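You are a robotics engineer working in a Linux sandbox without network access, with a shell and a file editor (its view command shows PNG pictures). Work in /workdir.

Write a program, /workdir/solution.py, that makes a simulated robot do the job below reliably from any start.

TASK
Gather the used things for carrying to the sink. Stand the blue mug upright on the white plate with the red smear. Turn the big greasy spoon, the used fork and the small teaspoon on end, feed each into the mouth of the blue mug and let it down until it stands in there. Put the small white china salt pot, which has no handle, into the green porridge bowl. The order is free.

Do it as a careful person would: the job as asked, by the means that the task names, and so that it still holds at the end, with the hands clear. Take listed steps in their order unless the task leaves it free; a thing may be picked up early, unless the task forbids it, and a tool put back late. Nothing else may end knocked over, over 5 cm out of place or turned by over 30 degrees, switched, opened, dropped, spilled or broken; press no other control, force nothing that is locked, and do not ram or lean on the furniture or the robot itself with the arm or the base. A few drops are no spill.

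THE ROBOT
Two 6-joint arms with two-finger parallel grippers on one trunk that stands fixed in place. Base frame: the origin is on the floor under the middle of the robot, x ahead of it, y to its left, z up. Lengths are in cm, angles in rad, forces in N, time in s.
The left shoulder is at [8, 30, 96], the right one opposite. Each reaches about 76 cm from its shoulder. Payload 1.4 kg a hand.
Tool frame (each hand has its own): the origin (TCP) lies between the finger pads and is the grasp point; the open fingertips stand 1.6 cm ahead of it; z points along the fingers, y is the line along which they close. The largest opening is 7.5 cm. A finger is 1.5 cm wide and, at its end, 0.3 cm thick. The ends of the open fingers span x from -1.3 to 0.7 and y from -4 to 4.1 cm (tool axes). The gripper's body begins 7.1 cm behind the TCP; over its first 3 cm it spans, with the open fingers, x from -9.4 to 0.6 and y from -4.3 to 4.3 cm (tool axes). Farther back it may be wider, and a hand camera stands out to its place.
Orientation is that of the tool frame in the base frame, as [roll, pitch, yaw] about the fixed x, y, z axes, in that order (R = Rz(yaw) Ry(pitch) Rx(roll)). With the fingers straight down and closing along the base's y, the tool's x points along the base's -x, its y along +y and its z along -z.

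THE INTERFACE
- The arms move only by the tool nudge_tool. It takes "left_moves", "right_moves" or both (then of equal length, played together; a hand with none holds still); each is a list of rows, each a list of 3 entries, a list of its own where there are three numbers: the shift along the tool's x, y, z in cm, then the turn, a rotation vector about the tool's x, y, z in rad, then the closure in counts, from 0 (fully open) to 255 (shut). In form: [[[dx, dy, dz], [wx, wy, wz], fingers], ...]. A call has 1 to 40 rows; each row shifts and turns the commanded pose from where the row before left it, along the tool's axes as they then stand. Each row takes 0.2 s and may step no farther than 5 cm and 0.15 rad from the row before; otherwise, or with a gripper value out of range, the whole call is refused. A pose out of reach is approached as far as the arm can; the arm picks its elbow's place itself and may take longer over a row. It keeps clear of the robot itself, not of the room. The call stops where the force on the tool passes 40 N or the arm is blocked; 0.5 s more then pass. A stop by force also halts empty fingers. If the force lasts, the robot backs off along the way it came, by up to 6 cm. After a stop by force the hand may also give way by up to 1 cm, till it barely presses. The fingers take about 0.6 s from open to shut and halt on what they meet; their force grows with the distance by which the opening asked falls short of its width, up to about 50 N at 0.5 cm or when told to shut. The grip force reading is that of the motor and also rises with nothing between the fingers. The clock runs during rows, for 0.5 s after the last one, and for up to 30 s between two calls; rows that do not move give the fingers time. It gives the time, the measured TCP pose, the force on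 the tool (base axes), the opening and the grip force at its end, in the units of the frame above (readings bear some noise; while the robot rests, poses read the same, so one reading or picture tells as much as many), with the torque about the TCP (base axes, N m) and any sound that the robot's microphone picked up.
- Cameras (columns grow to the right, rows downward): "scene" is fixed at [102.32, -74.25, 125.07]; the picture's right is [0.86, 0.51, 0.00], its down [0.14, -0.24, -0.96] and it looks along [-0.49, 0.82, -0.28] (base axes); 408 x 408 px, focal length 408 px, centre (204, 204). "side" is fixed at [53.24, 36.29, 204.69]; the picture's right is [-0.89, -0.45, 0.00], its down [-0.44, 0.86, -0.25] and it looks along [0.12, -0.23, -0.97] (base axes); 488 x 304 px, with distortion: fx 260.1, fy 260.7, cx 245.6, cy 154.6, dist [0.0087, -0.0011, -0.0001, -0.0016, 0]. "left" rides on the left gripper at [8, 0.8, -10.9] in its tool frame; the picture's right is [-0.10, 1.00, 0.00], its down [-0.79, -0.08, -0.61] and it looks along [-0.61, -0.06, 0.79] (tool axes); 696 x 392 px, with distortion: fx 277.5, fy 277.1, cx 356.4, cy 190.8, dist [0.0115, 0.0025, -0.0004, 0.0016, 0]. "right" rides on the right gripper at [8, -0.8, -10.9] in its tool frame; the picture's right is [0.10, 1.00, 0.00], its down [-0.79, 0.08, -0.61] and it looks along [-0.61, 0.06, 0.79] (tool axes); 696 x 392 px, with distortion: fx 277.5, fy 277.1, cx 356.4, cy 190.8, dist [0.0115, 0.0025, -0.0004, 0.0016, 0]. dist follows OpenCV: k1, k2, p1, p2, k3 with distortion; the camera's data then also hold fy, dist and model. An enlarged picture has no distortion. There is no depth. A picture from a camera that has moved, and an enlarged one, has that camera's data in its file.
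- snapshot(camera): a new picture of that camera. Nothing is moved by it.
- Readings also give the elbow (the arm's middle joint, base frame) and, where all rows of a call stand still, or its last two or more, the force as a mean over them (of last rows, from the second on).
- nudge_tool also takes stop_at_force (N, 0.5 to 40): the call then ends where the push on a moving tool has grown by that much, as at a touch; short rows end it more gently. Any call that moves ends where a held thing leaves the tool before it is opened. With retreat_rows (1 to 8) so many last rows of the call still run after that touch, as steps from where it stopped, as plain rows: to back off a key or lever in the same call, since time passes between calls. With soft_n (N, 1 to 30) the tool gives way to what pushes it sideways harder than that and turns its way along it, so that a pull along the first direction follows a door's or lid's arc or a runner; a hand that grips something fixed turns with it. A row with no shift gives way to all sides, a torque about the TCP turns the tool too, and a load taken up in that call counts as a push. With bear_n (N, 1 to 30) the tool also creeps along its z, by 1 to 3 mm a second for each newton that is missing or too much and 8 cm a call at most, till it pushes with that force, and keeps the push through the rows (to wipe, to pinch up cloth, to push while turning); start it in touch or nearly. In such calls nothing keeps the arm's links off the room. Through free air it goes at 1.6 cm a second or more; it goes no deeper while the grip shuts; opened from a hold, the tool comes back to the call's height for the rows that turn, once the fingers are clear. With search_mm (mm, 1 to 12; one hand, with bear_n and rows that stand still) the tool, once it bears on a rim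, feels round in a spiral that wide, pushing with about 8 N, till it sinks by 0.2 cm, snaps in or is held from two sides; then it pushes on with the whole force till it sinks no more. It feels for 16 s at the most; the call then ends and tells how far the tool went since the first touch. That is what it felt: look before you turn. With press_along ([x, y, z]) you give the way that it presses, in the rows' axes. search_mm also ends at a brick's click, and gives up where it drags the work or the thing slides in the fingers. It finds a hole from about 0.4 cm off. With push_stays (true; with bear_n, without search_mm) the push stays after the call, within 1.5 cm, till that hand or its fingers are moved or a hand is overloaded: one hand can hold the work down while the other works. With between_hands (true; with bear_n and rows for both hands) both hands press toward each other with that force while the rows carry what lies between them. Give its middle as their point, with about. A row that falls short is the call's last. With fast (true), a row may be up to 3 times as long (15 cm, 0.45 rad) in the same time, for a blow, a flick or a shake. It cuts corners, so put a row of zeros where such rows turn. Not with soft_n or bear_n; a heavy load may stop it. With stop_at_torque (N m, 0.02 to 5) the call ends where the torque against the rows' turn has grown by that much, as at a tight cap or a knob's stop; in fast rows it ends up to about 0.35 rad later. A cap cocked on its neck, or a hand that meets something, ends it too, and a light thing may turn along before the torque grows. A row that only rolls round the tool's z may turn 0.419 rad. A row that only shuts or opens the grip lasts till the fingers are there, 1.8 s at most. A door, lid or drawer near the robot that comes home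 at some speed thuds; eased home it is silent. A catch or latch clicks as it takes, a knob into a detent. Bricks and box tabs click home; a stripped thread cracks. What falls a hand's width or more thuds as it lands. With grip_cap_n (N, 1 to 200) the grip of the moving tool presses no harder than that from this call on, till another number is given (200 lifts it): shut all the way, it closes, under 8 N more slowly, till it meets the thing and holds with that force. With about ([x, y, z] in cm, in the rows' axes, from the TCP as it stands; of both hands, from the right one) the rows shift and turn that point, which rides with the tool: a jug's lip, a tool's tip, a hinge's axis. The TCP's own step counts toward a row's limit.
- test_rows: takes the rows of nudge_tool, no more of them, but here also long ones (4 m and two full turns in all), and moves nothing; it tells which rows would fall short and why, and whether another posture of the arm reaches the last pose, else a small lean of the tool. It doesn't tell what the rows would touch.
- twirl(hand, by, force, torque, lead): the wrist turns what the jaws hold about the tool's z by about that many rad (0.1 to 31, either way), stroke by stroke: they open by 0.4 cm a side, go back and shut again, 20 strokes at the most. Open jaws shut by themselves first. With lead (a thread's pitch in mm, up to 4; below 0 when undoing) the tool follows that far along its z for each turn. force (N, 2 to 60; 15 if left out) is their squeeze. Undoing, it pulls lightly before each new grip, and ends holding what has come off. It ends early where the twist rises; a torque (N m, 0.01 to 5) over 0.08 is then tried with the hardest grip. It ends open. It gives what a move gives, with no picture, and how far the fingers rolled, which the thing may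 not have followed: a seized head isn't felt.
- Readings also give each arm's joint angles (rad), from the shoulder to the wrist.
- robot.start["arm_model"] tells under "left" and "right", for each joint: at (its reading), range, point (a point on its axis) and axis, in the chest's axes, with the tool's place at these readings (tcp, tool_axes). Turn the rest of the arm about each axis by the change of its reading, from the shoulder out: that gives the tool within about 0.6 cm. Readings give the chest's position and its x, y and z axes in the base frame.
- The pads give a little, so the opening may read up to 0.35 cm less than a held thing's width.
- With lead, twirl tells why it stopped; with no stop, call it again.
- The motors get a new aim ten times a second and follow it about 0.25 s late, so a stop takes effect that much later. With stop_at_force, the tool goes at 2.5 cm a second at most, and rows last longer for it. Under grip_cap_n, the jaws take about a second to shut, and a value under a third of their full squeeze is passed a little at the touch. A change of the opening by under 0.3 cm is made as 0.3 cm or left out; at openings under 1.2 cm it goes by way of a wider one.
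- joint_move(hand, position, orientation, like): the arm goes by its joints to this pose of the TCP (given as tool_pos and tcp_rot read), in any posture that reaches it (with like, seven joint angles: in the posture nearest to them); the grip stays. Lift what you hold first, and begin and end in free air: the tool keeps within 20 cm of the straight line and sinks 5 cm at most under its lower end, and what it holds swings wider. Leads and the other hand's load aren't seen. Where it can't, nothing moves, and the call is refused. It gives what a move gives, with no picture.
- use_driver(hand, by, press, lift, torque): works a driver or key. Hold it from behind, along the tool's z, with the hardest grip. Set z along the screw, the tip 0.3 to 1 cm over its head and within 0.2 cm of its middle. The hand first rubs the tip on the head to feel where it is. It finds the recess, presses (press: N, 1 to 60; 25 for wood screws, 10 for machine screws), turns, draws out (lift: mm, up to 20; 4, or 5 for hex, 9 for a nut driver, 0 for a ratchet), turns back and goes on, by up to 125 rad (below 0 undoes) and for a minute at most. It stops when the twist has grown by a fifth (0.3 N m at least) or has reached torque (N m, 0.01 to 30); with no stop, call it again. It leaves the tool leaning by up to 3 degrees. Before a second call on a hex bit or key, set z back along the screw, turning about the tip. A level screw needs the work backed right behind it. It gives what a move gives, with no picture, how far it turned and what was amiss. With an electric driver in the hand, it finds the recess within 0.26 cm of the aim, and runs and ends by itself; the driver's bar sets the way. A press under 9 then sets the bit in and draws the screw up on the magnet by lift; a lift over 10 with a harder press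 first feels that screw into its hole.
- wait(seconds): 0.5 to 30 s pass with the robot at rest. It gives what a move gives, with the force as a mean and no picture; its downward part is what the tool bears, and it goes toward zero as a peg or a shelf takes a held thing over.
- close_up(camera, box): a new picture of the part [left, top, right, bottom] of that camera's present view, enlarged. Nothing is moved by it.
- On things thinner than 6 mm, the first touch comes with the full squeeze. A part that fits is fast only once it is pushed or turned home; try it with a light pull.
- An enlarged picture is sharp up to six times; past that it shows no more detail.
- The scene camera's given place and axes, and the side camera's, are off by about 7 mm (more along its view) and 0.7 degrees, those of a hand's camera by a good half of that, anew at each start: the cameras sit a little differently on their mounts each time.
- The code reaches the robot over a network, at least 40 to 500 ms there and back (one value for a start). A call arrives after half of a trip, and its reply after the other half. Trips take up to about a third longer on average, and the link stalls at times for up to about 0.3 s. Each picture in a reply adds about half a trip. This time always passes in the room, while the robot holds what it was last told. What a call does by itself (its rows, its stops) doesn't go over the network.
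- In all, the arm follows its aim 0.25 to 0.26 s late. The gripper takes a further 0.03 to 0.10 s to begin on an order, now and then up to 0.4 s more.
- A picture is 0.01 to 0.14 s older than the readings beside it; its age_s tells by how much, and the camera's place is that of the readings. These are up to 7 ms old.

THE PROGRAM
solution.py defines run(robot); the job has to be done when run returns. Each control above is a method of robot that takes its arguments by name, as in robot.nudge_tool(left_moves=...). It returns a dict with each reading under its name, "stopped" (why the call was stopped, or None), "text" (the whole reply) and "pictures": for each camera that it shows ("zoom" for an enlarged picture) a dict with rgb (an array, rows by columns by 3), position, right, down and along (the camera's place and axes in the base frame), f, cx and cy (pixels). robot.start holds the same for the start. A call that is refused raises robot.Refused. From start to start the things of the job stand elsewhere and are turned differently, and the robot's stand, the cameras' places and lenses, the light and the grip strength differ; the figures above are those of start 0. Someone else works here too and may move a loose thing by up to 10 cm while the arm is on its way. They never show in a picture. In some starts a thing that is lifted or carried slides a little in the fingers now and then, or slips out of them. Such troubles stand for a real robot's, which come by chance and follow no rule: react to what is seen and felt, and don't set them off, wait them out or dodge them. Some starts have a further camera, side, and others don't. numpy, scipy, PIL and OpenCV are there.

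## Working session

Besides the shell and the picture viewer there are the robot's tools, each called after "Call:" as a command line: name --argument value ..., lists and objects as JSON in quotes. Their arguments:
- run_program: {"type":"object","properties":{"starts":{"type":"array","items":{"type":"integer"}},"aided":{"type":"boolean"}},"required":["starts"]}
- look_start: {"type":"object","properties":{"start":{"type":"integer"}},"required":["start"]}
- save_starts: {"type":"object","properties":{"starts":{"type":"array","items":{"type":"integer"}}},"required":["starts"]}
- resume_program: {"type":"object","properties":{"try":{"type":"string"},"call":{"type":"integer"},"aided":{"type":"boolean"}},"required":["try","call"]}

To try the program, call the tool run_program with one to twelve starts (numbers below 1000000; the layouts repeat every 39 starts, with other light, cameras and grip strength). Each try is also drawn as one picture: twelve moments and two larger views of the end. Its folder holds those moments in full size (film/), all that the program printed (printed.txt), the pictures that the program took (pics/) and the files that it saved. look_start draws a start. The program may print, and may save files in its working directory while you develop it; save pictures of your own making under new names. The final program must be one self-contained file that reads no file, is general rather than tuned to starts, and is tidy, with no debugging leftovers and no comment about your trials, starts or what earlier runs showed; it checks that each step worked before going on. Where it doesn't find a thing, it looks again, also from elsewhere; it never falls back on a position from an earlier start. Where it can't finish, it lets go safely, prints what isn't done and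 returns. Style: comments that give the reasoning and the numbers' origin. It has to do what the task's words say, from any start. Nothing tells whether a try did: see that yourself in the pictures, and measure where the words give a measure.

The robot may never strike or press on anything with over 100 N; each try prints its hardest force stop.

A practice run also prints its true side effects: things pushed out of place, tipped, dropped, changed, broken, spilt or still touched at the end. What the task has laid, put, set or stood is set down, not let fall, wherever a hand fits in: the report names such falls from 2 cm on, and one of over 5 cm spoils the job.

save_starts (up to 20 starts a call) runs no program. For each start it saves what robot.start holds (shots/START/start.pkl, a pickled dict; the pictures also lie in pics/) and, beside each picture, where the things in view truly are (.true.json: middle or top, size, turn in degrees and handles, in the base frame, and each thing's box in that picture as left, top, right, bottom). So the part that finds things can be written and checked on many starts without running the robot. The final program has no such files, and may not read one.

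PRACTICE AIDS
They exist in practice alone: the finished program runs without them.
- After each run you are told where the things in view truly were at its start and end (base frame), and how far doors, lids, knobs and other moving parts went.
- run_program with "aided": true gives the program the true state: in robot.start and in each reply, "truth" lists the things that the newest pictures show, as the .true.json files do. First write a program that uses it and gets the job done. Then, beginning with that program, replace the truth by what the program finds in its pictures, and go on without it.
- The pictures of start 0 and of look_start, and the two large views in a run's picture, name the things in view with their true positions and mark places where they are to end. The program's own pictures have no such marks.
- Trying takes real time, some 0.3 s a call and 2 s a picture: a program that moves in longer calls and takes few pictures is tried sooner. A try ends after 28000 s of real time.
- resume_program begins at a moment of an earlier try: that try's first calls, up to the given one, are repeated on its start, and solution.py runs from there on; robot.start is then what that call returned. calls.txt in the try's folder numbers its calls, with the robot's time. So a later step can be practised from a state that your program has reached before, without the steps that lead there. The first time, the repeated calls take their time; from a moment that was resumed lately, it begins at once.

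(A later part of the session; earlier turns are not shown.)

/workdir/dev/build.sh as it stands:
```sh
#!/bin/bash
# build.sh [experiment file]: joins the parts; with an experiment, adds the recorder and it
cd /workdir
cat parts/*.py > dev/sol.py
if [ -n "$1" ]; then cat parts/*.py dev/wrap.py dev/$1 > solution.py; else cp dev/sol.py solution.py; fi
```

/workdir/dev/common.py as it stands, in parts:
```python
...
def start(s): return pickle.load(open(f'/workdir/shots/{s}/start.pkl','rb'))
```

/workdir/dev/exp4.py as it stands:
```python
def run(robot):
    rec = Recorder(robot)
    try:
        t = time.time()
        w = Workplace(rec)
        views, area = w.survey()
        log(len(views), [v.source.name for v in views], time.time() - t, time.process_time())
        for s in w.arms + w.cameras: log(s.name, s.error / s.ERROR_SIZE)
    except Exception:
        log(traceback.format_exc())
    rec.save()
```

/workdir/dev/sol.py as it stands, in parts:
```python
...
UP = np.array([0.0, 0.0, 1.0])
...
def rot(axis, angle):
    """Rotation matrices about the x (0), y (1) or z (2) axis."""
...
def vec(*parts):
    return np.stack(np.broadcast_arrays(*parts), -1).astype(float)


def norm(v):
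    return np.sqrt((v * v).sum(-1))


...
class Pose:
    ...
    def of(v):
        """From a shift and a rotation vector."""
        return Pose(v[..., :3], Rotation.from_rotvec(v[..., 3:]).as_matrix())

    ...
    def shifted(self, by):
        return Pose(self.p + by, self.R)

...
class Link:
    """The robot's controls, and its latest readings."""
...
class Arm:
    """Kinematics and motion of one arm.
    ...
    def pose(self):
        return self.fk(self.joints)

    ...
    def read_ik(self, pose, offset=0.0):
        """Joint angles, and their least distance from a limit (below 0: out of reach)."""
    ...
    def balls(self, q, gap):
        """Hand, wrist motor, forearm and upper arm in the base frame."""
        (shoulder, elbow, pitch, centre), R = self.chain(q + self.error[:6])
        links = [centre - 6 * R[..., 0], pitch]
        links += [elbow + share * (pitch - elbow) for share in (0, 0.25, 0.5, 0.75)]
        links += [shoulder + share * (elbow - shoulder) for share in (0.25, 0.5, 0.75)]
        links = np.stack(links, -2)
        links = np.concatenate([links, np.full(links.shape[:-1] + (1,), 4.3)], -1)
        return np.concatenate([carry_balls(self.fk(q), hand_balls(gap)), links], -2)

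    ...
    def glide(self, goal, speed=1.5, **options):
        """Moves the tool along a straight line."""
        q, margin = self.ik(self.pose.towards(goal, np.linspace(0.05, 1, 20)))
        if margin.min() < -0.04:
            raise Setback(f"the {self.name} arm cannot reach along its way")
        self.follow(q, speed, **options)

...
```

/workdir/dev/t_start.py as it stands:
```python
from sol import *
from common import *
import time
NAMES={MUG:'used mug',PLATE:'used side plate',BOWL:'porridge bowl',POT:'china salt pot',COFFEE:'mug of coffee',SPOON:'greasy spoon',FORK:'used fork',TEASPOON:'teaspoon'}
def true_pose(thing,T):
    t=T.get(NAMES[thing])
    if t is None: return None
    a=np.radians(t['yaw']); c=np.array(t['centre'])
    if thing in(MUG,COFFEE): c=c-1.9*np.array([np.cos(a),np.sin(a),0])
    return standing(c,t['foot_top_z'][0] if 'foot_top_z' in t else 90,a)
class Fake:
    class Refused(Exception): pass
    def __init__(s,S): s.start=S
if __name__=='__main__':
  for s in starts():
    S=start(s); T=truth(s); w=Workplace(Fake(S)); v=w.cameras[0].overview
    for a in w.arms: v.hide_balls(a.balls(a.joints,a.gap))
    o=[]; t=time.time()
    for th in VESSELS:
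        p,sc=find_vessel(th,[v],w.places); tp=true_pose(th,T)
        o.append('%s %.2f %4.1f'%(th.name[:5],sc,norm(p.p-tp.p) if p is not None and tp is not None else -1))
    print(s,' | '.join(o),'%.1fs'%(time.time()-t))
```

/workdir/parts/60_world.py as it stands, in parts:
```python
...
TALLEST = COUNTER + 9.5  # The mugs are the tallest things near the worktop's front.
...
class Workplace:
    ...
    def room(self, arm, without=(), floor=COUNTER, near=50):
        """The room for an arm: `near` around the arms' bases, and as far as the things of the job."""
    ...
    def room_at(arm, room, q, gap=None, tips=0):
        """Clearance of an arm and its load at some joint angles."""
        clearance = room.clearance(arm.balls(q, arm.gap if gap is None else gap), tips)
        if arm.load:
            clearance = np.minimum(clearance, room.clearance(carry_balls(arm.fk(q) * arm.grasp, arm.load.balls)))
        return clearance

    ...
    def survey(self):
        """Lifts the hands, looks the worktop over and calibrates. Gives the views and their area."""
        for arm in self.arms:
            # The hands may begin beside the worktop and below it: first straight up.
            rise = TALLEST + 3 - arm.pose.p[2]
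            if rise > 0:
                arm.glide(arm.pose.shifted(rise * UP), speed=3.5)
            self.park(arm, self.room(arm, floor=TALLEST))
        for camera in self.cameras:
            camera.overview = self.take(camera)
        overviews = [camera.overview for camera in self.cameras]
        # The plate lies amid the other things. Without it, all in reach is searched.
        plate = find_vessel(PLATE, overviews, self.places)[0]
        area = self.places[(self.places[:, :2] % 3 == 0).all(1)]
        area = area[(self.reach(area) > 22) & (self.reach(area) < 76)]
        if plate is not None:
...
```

```bash
cd /workdir/parts; python3 - <<'E'
import re
def sub(f,a,b):
    s=open(f).read(); assert s.count(a)==1,(f,a,s.count(a)); open(f,'w').write(s.replace(a,b))
sub('20_arm.py','''        """Hand, wrist motor, forearm and upper arm in the base frame."""''','''        """Hand, wrist motor, forearm and, as the last three balls, upper arm in the base frame."""''')
sub('60_world.py','''        clearance = room.clearance(arm.balls(q, arm.gap if gap is None else gap), tips)
''','''        balls = arm.balls(q, arm.gap if gap is None else gap)
        clearance = room.clearance(balls[..., :-3, :], tips)
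        hand, upper_arm = balls[..., :-9, None, :], balls[..., None, -3:, :]
        apart = norm((hand - upper_arm)[..., :3]) - (hand + upper_arm)[..., 3]
        clearance = np.minimum(clearance, apart.min((-1, -2)))
''')
sub('60_world.py','''            rise = TALLEST + 3 - arm.pose.p[2]
            if rise > 0:
                arm.glide(arm.pose.shifted(rise * UP), speed=3.5)
''','''            # They lean back on the way, as the wrist cannot point straight down up there.
            tool = arm.pose
            if tool.p[2] < TALLEST + 3:
                arm.glide(Pose(vec(*tool.p[:2], TALLEST + 4), tool.R @ rot(1, -0.3)), speed=3.5)
''')
E
cat > /workdir/dev/sub.py <<'E'
def sub(f,a,b):
    f='/workdir/parts/'+f; s=open(f).read(); assert s.count(a)==1,(f,a,s.count(a)); open(f,'w').write(s.replace(a,b))
E
cd /workdir/dev; ./build.sh exp4.py; cat > mock.py <<'E'
from t_start import *
import sol
class Mock:
    class Refused(Exception): pass
    def __init__(s,S):
        s.start=S; s.r={k:v for k,v in S.items() if k not in('pictures',)}; s.arms={h:Arm(Link(Fake(S)),h) for h in('left','right')}
        s.cmd={h:a.read_pose for h,a in s.arms.items()}; s.rows=0; s.calls=0; s.pics=0; s.short=0; s.trace=[]
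    def nudge_tool(s,left_moves=None,right_moves=None,**k):
        s.calls+=1
        for h,rows in(('left',left_moves),('right',right_moves)):
            if not rows: continue
            assert 1<=len(rows)<=40
            for p,w,g in rows:
                assert norm(np.array(p))<=5 and norm(np.array(w))<=0.15 and 0<=g<=255,(p,w,g)
                s.cmd[h]=s.cmd[h]*Pose.of(np.r_[p,w]); s.rows+=1
                q,m=s.arms[h].read_ik(s.cmd[h]); s.short=min(s.short,m); s.trace.append((h,q,7.5*(1-g/255)))
            s.r=dict(s.r); s.r[h+'_tool_pos']=s.cmd[h].p.tolist(); s.r[h+'_tcp_rot']=Rotation.from_matrix(np.array(s.cmd[h].R)).as_euler('xyz').tolist(); s.r[h+'_finger_gap']=7.5*(1-g/255)
        return s.r
    def snapshot(s,camera):
        s.pics+=1; d=dict(s.start['pictures'][camera])
        if camera in s.arms:
            c=s.cmd[camera]*s.arms[camera].given_mount; d.update(position=c.p,right=c.R[:,0],down=c.R[:,1],along=c.R[:,2])
        return {'pictures':{camera:d}}
    def close_up(s,camera,box):
        d=s.snapshot(camera)['pictures'][camera]; H,W=d['rgb'].shape[:2]; assert 0<=box[0]<box[2]<=W and 0<=box[1]<box[3]<=H,box
        k=W/(box[2]-box[0]); d['rgb']=cv2.resize(d['rgb'][box[1]:box[3],box[0]:box[2]],(W,H)); d.update(f=d['f']*k,cx=(d['cx']-box[0])*k,cy=(d['cy']-box[1])*k); d.pop('dist',0); d.pop('fy',0)
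        return {'pictures':{'zoom':d}}
if __name__=='__main__':
    sol.calibrate=lambda g:None
    for s in [0,7,12,22,26,38,4]:
        m=Mock(start(s)); w=Workplace(m); t=time.time(); views,area=w.survey()
        print(s,''.join(v.source.name[:2]+' ' for v in views),len(area),'rows',m.rows,'calls',m.calls,'short %.2f'%m.short,'%.1fs'%(time.time()-t))
E
python3 mock.py
```

```text
0 sc si si si si le le le le le le le le ri ri ri ri ri ri  457 rows 335 calls 21 short 0.00 1.1s
7 sc sc si si si si si le le le le le le le le le le ri ri ri ri ri ri  556 rows 354 calls 20 short 0.00 1.0s
12 sc sc sc si si si si si si le le le le le le le le le ri ri ri ri ri ri  560 rows 301 calls 20 short 0.00 0.7s
22 sc sc si si si si si le le le le le le ri ri ri ri ri ri  553 rows 275 calls 17 short 0.00 0.9s
26 sc si si si si le le le le le le le le le le ri ri ri ri ri ri  569 rows 332 calls 21 short -0.01 0.9s
38 sc si si si si si le le le le le le ri ri ri ri ri ri  519 rows 249 calls 16 short 0.00 0.7s
4 sc si si si si le le le le le le le le le ri ri ri ri ri ri  550 rows 302 calls 21 short 0.00 0.9s
```

```bash
cd /workdir && cat parts/10_geometry.py parts/20_arm.py
```

```text
"""Gathers the used things: mug onto the plate, cutlery into the mug, salt pot into the bowl.

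Lengths are in cm, angles in rad, forces in N. The sizes of the hand and of the things were
measured in enlarged pictures.
"""
import cv2
import numpy as np
from scipy import fft, ndimage
from scipy.optimize import least_squares
from scipy.sparse.csgraph import dijkstra
from scipy.spatial import ConvexHull
from scipy.spatial.transform import Rotation

COUNTER = 90.0  # Height of the worktop. Touch, not this figure, ends each way down.
UP = np.array([0.0, 0.0, 1.0])
RANDOM = np.random.default_rng(1)


class Setback(Exception):
    """A step did not work out; looking again and trying anew may cure it."""


# --------------------------------------------------------------------------------------------
# Geometry. Poses and points may carry leading axes, so that many are handled at once.
# --------------------------------------------------------------------------------------------

def rot(axis, angle):
    """Rotation matrices about the x (0), y (1) or z (2) axis."""
    angle = np.asarray(angle, float)
    j, k = (axis + 1) % 3, (axis + 2) % 3
    R = np.zeros(angle.shape + (3, 3))
    R[..., axis, axis] = 1
    R[..., j, j] = R[..., k, k] = np.cos(angle)
    R[..., k, j], R[..., j, k] = np.sin(angle), -np.sin(angle)
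    return R


def vec(*parts):
    return np.stack(np.broadcast_arrays(*parts), -1).astype(float)


def norm(v):
    return np.sqrt((v * v).sum(-1))


def bearing(v):
    return np.arctan2(v[..., 1], v[..., 0])


def wrap(angle):
    return (angle + np.pi) % (2 * np.pi) - np.pi


def circle(radius, z=0.0, count=36):
    angle = np.linspace(0, 2 * np.pi, count + 1)
    return vec(radius * np.cos(angle), radius * np.sin(angle), z)


def grid(*axes):
    """All combinations of the given values, one array for each axis."""
    return [a.ravel() for a in np.meshgrid(*axes, indexing="ij")]


def subdivide(line, step):
    """Evenly spaced points along a polyline."""
    line = np.asarray(line, float)
    run = np.r_[0, np.cumsum(norm(np.diff(line, axis=0)))]
    at = np.linspace(0, run[-1], int(run[-1] / step) + 2)
    return vec(*[np.interp(at, run, column) for column in line.T])


def segments(*lines):
    """The pieces of some polylines, as pairs of points."""
    return np.concatenate([np.stack([line[:-1], line[1:]], 1) for line in lines])


class Pose:
    def __init__(self, p=(0, 0, 0), R=np.eye(3)):
        p, R = np.asarray(p, float), np.asarray(R, float)
        shape = np.broadcast_shapes(p.shape[:-1], R.shape[:-2])
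        self.p, self.R = np.broadcast_to(p, shape + (3,)), np.broadcast_to(R, shape + (3, 3))

    @staticmethod
    def of(v):
        """From a shift and a rotation vector."""
        return Pose(v[..., :3], Rotation.from_rotvec(v[..., 3:]).as_matrix())

    def __mul__(self, other):
        return Pose(self.p + (self.R @ other.p[..., None])[..., 0], self.R @ other.R)

    def __call__(self, points):
        return points @ np.swapaxes(self.R, -1, -2) + self.p[..., None, :]

    def __getitem__(self, index):
        return Pose(self.p[index], self.R[index])

    def inv(self):
        back = np.swapaxes(self.R, -1, -2)
        return Pose(-(back @ self.p[..., None])[..., 0], back)

    def shifted(self, by):
        return Pose(self.p + by, self.R)

    def turn(self):
        return Rotation.from_matrix(np.array(self.R)).as_rotvec()

    def towards(self, goal, share):
        """Poses on the straight way to another one."""
        share = np.asarray(share)[..., None]
        turn = Rotation.from_rotvec(share * (self.inv() * goal).turn()).as_matrix()
        return Pose(self.p + share * (goal.p - self.p), self.R @ turn)

    @property
    def yaw(self):
        return bearing(self.R[..., 0])

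    @property
    def tilt(self):
        return np.arccos(np.clip(self.R[..., 2, 2], -1, 1))


def standing(xy, z=COUNTER, yaw=0.0):
    xy = np.asarray(xy)
    return Pose(vec(xy[..., 0], xy[..., 1], z), rot(2, yaw))


def pointing(yaw, tilt):
    """Tool axes with level jaws, the fingers raised from straight down toward a bearing."""
    return rot(2, yaw) @ rot(1, np.pi - np.asarray(tilt))


def carry_balls(pose, balls):
    """Balls are rows of x, y, z, radius. They stand in for bodies in tests of clearance."""
    centres = pose(balls[:, :3])
    radii = np.broadcast_to(balls[:, 3:], centres.shape[:-1] + (1,))
    return np.concatenate([centres, radii], -1)


def ball_distance(points, balls):
    squares = ((points ** 2).sum(-1)[..., None] - 2 * points @ balls[:, :3].T
               + (balls[:, :3] ** 2).sum(-1))
    return (np.sqrt(np.maximum(squares, 0)) - balls[:, 3]).min(-1)


# --------------------------------------------------------------------------------------------
# The arms
# --------------------------------------------------------------------------------------------

# Link sizes and joint ranges are those of robot.start["arm_model"], without its idle joint.
SHOULDER_OUT, UPPER_ARM, FOREARM, WRIST, FOREARM_BEND = 2.0, 26.4, 25.23, 7.4, 0.24
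WRIST_TO_TCP = np.array([4.4, 0.0, 16.63])
JOINT_LOW = np.array([-2.58, -1.535, 0.035, -1.535, 0.035, -2.059])
JOINT_HIGH = np.array([3.01, 2.059, 3.054, 1.535, 3.106, 2.059])
# Friction leaves each joint about half a degree behind its command. A little less than that
# is added in the direction of travel, so that a small correction does not overshoot.
FRICTION_LAG = np.radians([0.2, 0.45, 0.45, 0.4, 0.35, 0.28])
FULL_GAP = 7.5

# One finger (y counts from its pad) and the rest of the hand, as balls in the tool frame.
FINGER_TIP = np.array([[0.2, 0.15, 1.35, 0.3], [-0.8, 0.15, 1.35, 0.3], [0.2, 0.4, -0.3, 0.5],
                       [-1.9, 0.4, -0.3, 0.5], [0.2, 0.8, -2.2, 0.8], [-3.0, 0.7, -2.2, 0.8]])
FINGER_ROOT = np.array([[-0.1, 1.2, -4.8, 1.3], [-3.0, 1.2, -4.8, 1.3], [-6.0, 1.0, -4.8, 1.2],
                        [-8.5, 0.8, -5.0, 1.0]])
HAND_BODY = np.array([[x, y, -7.9, 1.7] for x in (-0.9, -4.4, -8.2) for y in (-3.0, 0.0, 3.0)]
                     + [[-4.4, 0, z, 3.3] for z in (-11, -15, -19)]
                     + [[x, 0, -12.0, 0.9] for x in (1.5, 4.0, 6.0)]
                     + [[8.9, y, -11.8, 1.6] for y in (-1.0, 1.0)])
TIP_COUNT = 2 * len(FINGER_TIP)


def hand_balls(gap):
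    """The hand at an opening; the first TIP_COUNT balls are the ends of the fingers."""
    return np.vstack([(part + [0, gap / 2, 0, 0]) * [1, side, 1, 1]
                      for part in (FINGER_TIP, FINGER_ROOT) for side in (1, -1)] + [HAND_BODY])


def picture_pose(picture):
    axes = np.stack([picture["right"], picture["down"], picture["along"]], 1)
    return Pose(picture["position"], Rotation.from_matrix(axes).as_matrix())


class Link:
    """The robot's controls, and its latest readings."""

    def __init__(self, robot):
        self.robot, self.readings = robot, robot.start

    def call(self, control, **arguments):
        try:
            reply = getattr(self.robot, control)(**arguments)
        except self.robot.Refused as refusal:
            raise Setback(f"{control} was refused: {refusal}")
        if "t" in reply:
            self.readings = reply
        return reply


class Arm:
    """Kinematics and motion of one arm.

    "Read" poses are those that the motors report. The hand is truly up to several degrees off
    them, mostly by constant amounts; fk and ik allow for that once `error` has been fitted.
    """

    # Expected size of the errors: joint zeros, then shift and turn of the hand on the wrist.
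    ERROR_SIZE = np.r_[np.radians([0.7, 1, 1, 3, 3, 3]), [0.3] * 3, np.radians([1.5, 1.5, 3])]

    def __init__(self, link, name):
        self.link, self.name = link, name
        start = link.readings
        model = start["arm_model"][name]
        self.sign = np.sign(model["axis"][0][2])  # The two arms mirror each other.
        self.base = np.add(start["chest position"], model["point"][0][:2] + model["point"][1][2:])
        self.given_mount = self.read_pose.inv() * picture_pose(start["pictures"][name])
        self.mount = self.given_mount
        self.error = np.zeros(12)
        self.heading = np.zeros(6)  # The way each joint last moved.
        self.closure = 0
        self.load = None  # The thing in the jaws, and its pose in the tool frame.
        self.grasp = None

    def reading(self, what):
        return self.link.readings[f"{self.name}_{what}"]

    @property
    def read_pose(self):
        turn = Rotation.from_euler("xyz", self.reading("tcp_rot"))
        return Pose(self.reading("tool_pos"), turn.as_matrix())

    @property
    def joints(self):
        return self.read_ik(self.read_pose)[0]

    @property
    def pose(self):
        return self.fk(self.joints)

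    @property
    def gap(self):
        return self.reading("finger_gap")

    def chain(self, q):
        """Shoulder, elbow, the wrist's pitch joint and its centre, and the axes before the roll."""
        yaw = self.sign * q[..., 0]
        out = vec(np.cos(yaw), np.sin(yaw), 0)
        pitch = q[..., 1:4].sum(-1)
        points = [self.base + SHOULDER_OUT * out]
        for length, angle in ((UPPER_ARM, q[..., 1]),
                              (FOREARM, q[..., 1] + q[..., 2] - FOREARM_BEND), (WRIST, pitch)):
            angle = np.asarray(angle)[..., None]
            points.append(points[-1] + length * (np.sin(angle) * out + np.cos(angle) * UP))
        return points, rot(2, yaw) @ rot(1, pitch) @ rot(0, self.sign * (q[..., 4] - np.pi / 2))

    def read_fk(self, q):
        points, R = self.chain(q)
        R = R @ rot(2, self.sign * q[..., 5])
        return Pose(points[-1] + R @ WRIST_TO_TCP, R)

    def read_ik(self, pose, offset=0.0):
        """Joint angles, and their least distance from a limit (below 0: out of reach)."""
        wrist = pose.p - pose.R @ WRIST_TO_TCP - self.base
        yaw = bearing(wrist)
        R = rot(2, -yaw) @ pose.R
        pitch = wrap(np.arctan2(R[..., 0, 2], R[..., 2, 2]) - 2) + 2
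        out = norm(wrist[..., :2]) - SHOULDER_OUT - WRIST * np.sin(pitch)
        up = wrist[..., 2] - WRIST * np.cos(pitch)
        cosine = (out ** 2 + up ** 2 - UPPER_ARM ** 2 - FOREARM ** 2) / (2 * UPPER_ARM * FOREARM)
        bend = np.arccos(np.clip(cosine, -1, 1))
        shoulder = np.arctan2(out, up) - np.arctan2(FOREARM * np.sin(bend),
                                                    UPPER_ARM + FOREARM * np.cos(bend))
        elbow = bend + FOREARM_BEND
        q = vec(self.sign * yaw, shoulder, elbow, pitch - shoulder - elbow,
                np.pi / 2 - self.sign * np.arcsin(np.clip(R[..., 1, 2], -1, 1)),
                self.sign * np.arctan2(R[..., 1, 0], R[..., 1, 1])) - offset
        # Near full stretch the reach that is left counts, 1 cm of it about like 0.08 rad.
        return q, np.minimum(np.minimum(q - JOINT_LOW, JOINT_HIGH - q).min(-1), 1 - cosine)

    def fk(self, q):
        return self.read_fk(q + self.error[:6]) * Pose.of(self.error[6:])

    def ik(self, pose):
        return self.read_ik(pose * Pose.of(self.error[6:]).inv(), self.error[:6])

    def camera_pose(self, given):
        return self.fk(self.read_ik(given * self.given_mount.inv())[0]) * self.mount

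    def balls(self, q, gap):
        """Hand, wrist motor, forearm and, as the last three balls, upper arm in the base frame."""
        (shoulder, elbow, pitch, centre), R = self.chain(q + self.error[:6])
        links = [centre - 6 * R[..., 0], pitch]
        links += [elbow + share * (pitch - elbow) for share in (0, 0.25, 0.5, 0.75)]
        links += [shoulder + share * (elbow - shoulder) for share in (0.25, 0.5, 0.75)]
        links = np.stack(links, -2)
        links = np.concatenate([links, np.full(links.shape[:-1] + (1,), 4.3)], -1)
        return np.concatenate([carry_balls(self.fk(q), hand_balls(gap)), links], -2)

    def send(self, rows, **options):
        reply = self.link.call("nudge_tool", **{f"{self.name}_moves": rows}, **options)
        if reply["stopped"]:
            self.heading = np.zeros(6)
            raise Setback(f"the {self.name} arm was stopped: {reply['stopped']}")

    def follow(self, path, speed=3.5, **options):
        """Goes along a path of joint angles, at `speed` cm a row, easing in and out."""
        path = subdivide(np.vstack([self.joints, path]), 0.01)
        poses = self.read_fk(path)
        steps = poses[:-1].inv() * poses[1:]
        # A turn counts by a lever of 26 cm: 3.5 cm a row then keep it under the 0.15 rad allowed.
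        effort = np.r_[0, np.cumsum(np.maximum(norm(steps.p), 26 * norm(steps.turn())))] / speed
        calls = int(effort[-1] / 35) + 1
        for call in range(calls):
            count = int(np.ceil(effort[-1] / calls))
            count += 2 if count > 2 else 0
            pace = np.minimum(np.minimum(np.arange(count), np.arange(count)[::-1]) + 1, 3)
            at = effort[-1] * (call + np.cumsum(pace) / max(pace.sum(), 1)) / calls
            last = self.joints
            commands = [last + FRICTION_LAG * self.heading]
            for q in vec(*[np.interp(at, effort, column) for column in path.T]):
                self.heading = np.clip(self.heading + (q - last) / 0.0015, -1, 1)
                commands.append(q + FRICTION_LAG * self.heading)
                last = q
            poses = self.read_fk(np.array(commands + commands[-1:]))
            steps = poses[:-1].inv() * poses[1:]
            turns = steps.turn()
            turns *= np.minimum(1, 0.149 / np.maximum(norm(turns), 1e-9))[:, None]
            self.send([[p.tolist(), w.tolist(), self.closure] for p, w in zip(steps.p, turns)],
                      **options)

    def glide(self, goal, speed=1.5, **options):
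        """Moves the tool along a straight line."""
        q, margin = self.ik(self.pose.towards(goal, np.linspace(0.05, 1, 20)))
        if margin.min() < -0.04:
            raise Setback(f"the {self.name} arm cannot reach along its way")
        self.follow(q, speed, **options)

    def settle(self, goal, tolerance=0.15, lever=10.0):
        """Corrects what friction and sag leave, till the readings show the hand at its goal."""
        for _ in range(4):
            off = self.pose.inv() * goal
            if norm(off.p) < tolerance and lever * norm(off.turn()) < tolerance:
                break
            self.glide(goal)

    def open_to(self, gap, **options):
        self.closure = int(np.clip(round(255 * (1 - gap / FULL_GAP)), 0, 255))
        self.send([[[0, 0, 0], [0, 0, 0], self.closure]] * 2, **options)


class FixedCamera:
    ERROR_SIZE = np.r_[0.5, 0.5, 0.9, np.radians([0.5] * 3)]  # As given for their mounts.

    def __init__(self, name, picture):
        self.name, self.error = name, np.zeros(6)
        self.overview = View(self, picture)

    def camera_pose(self, given):
        return given * Pose.of(self.error)
```

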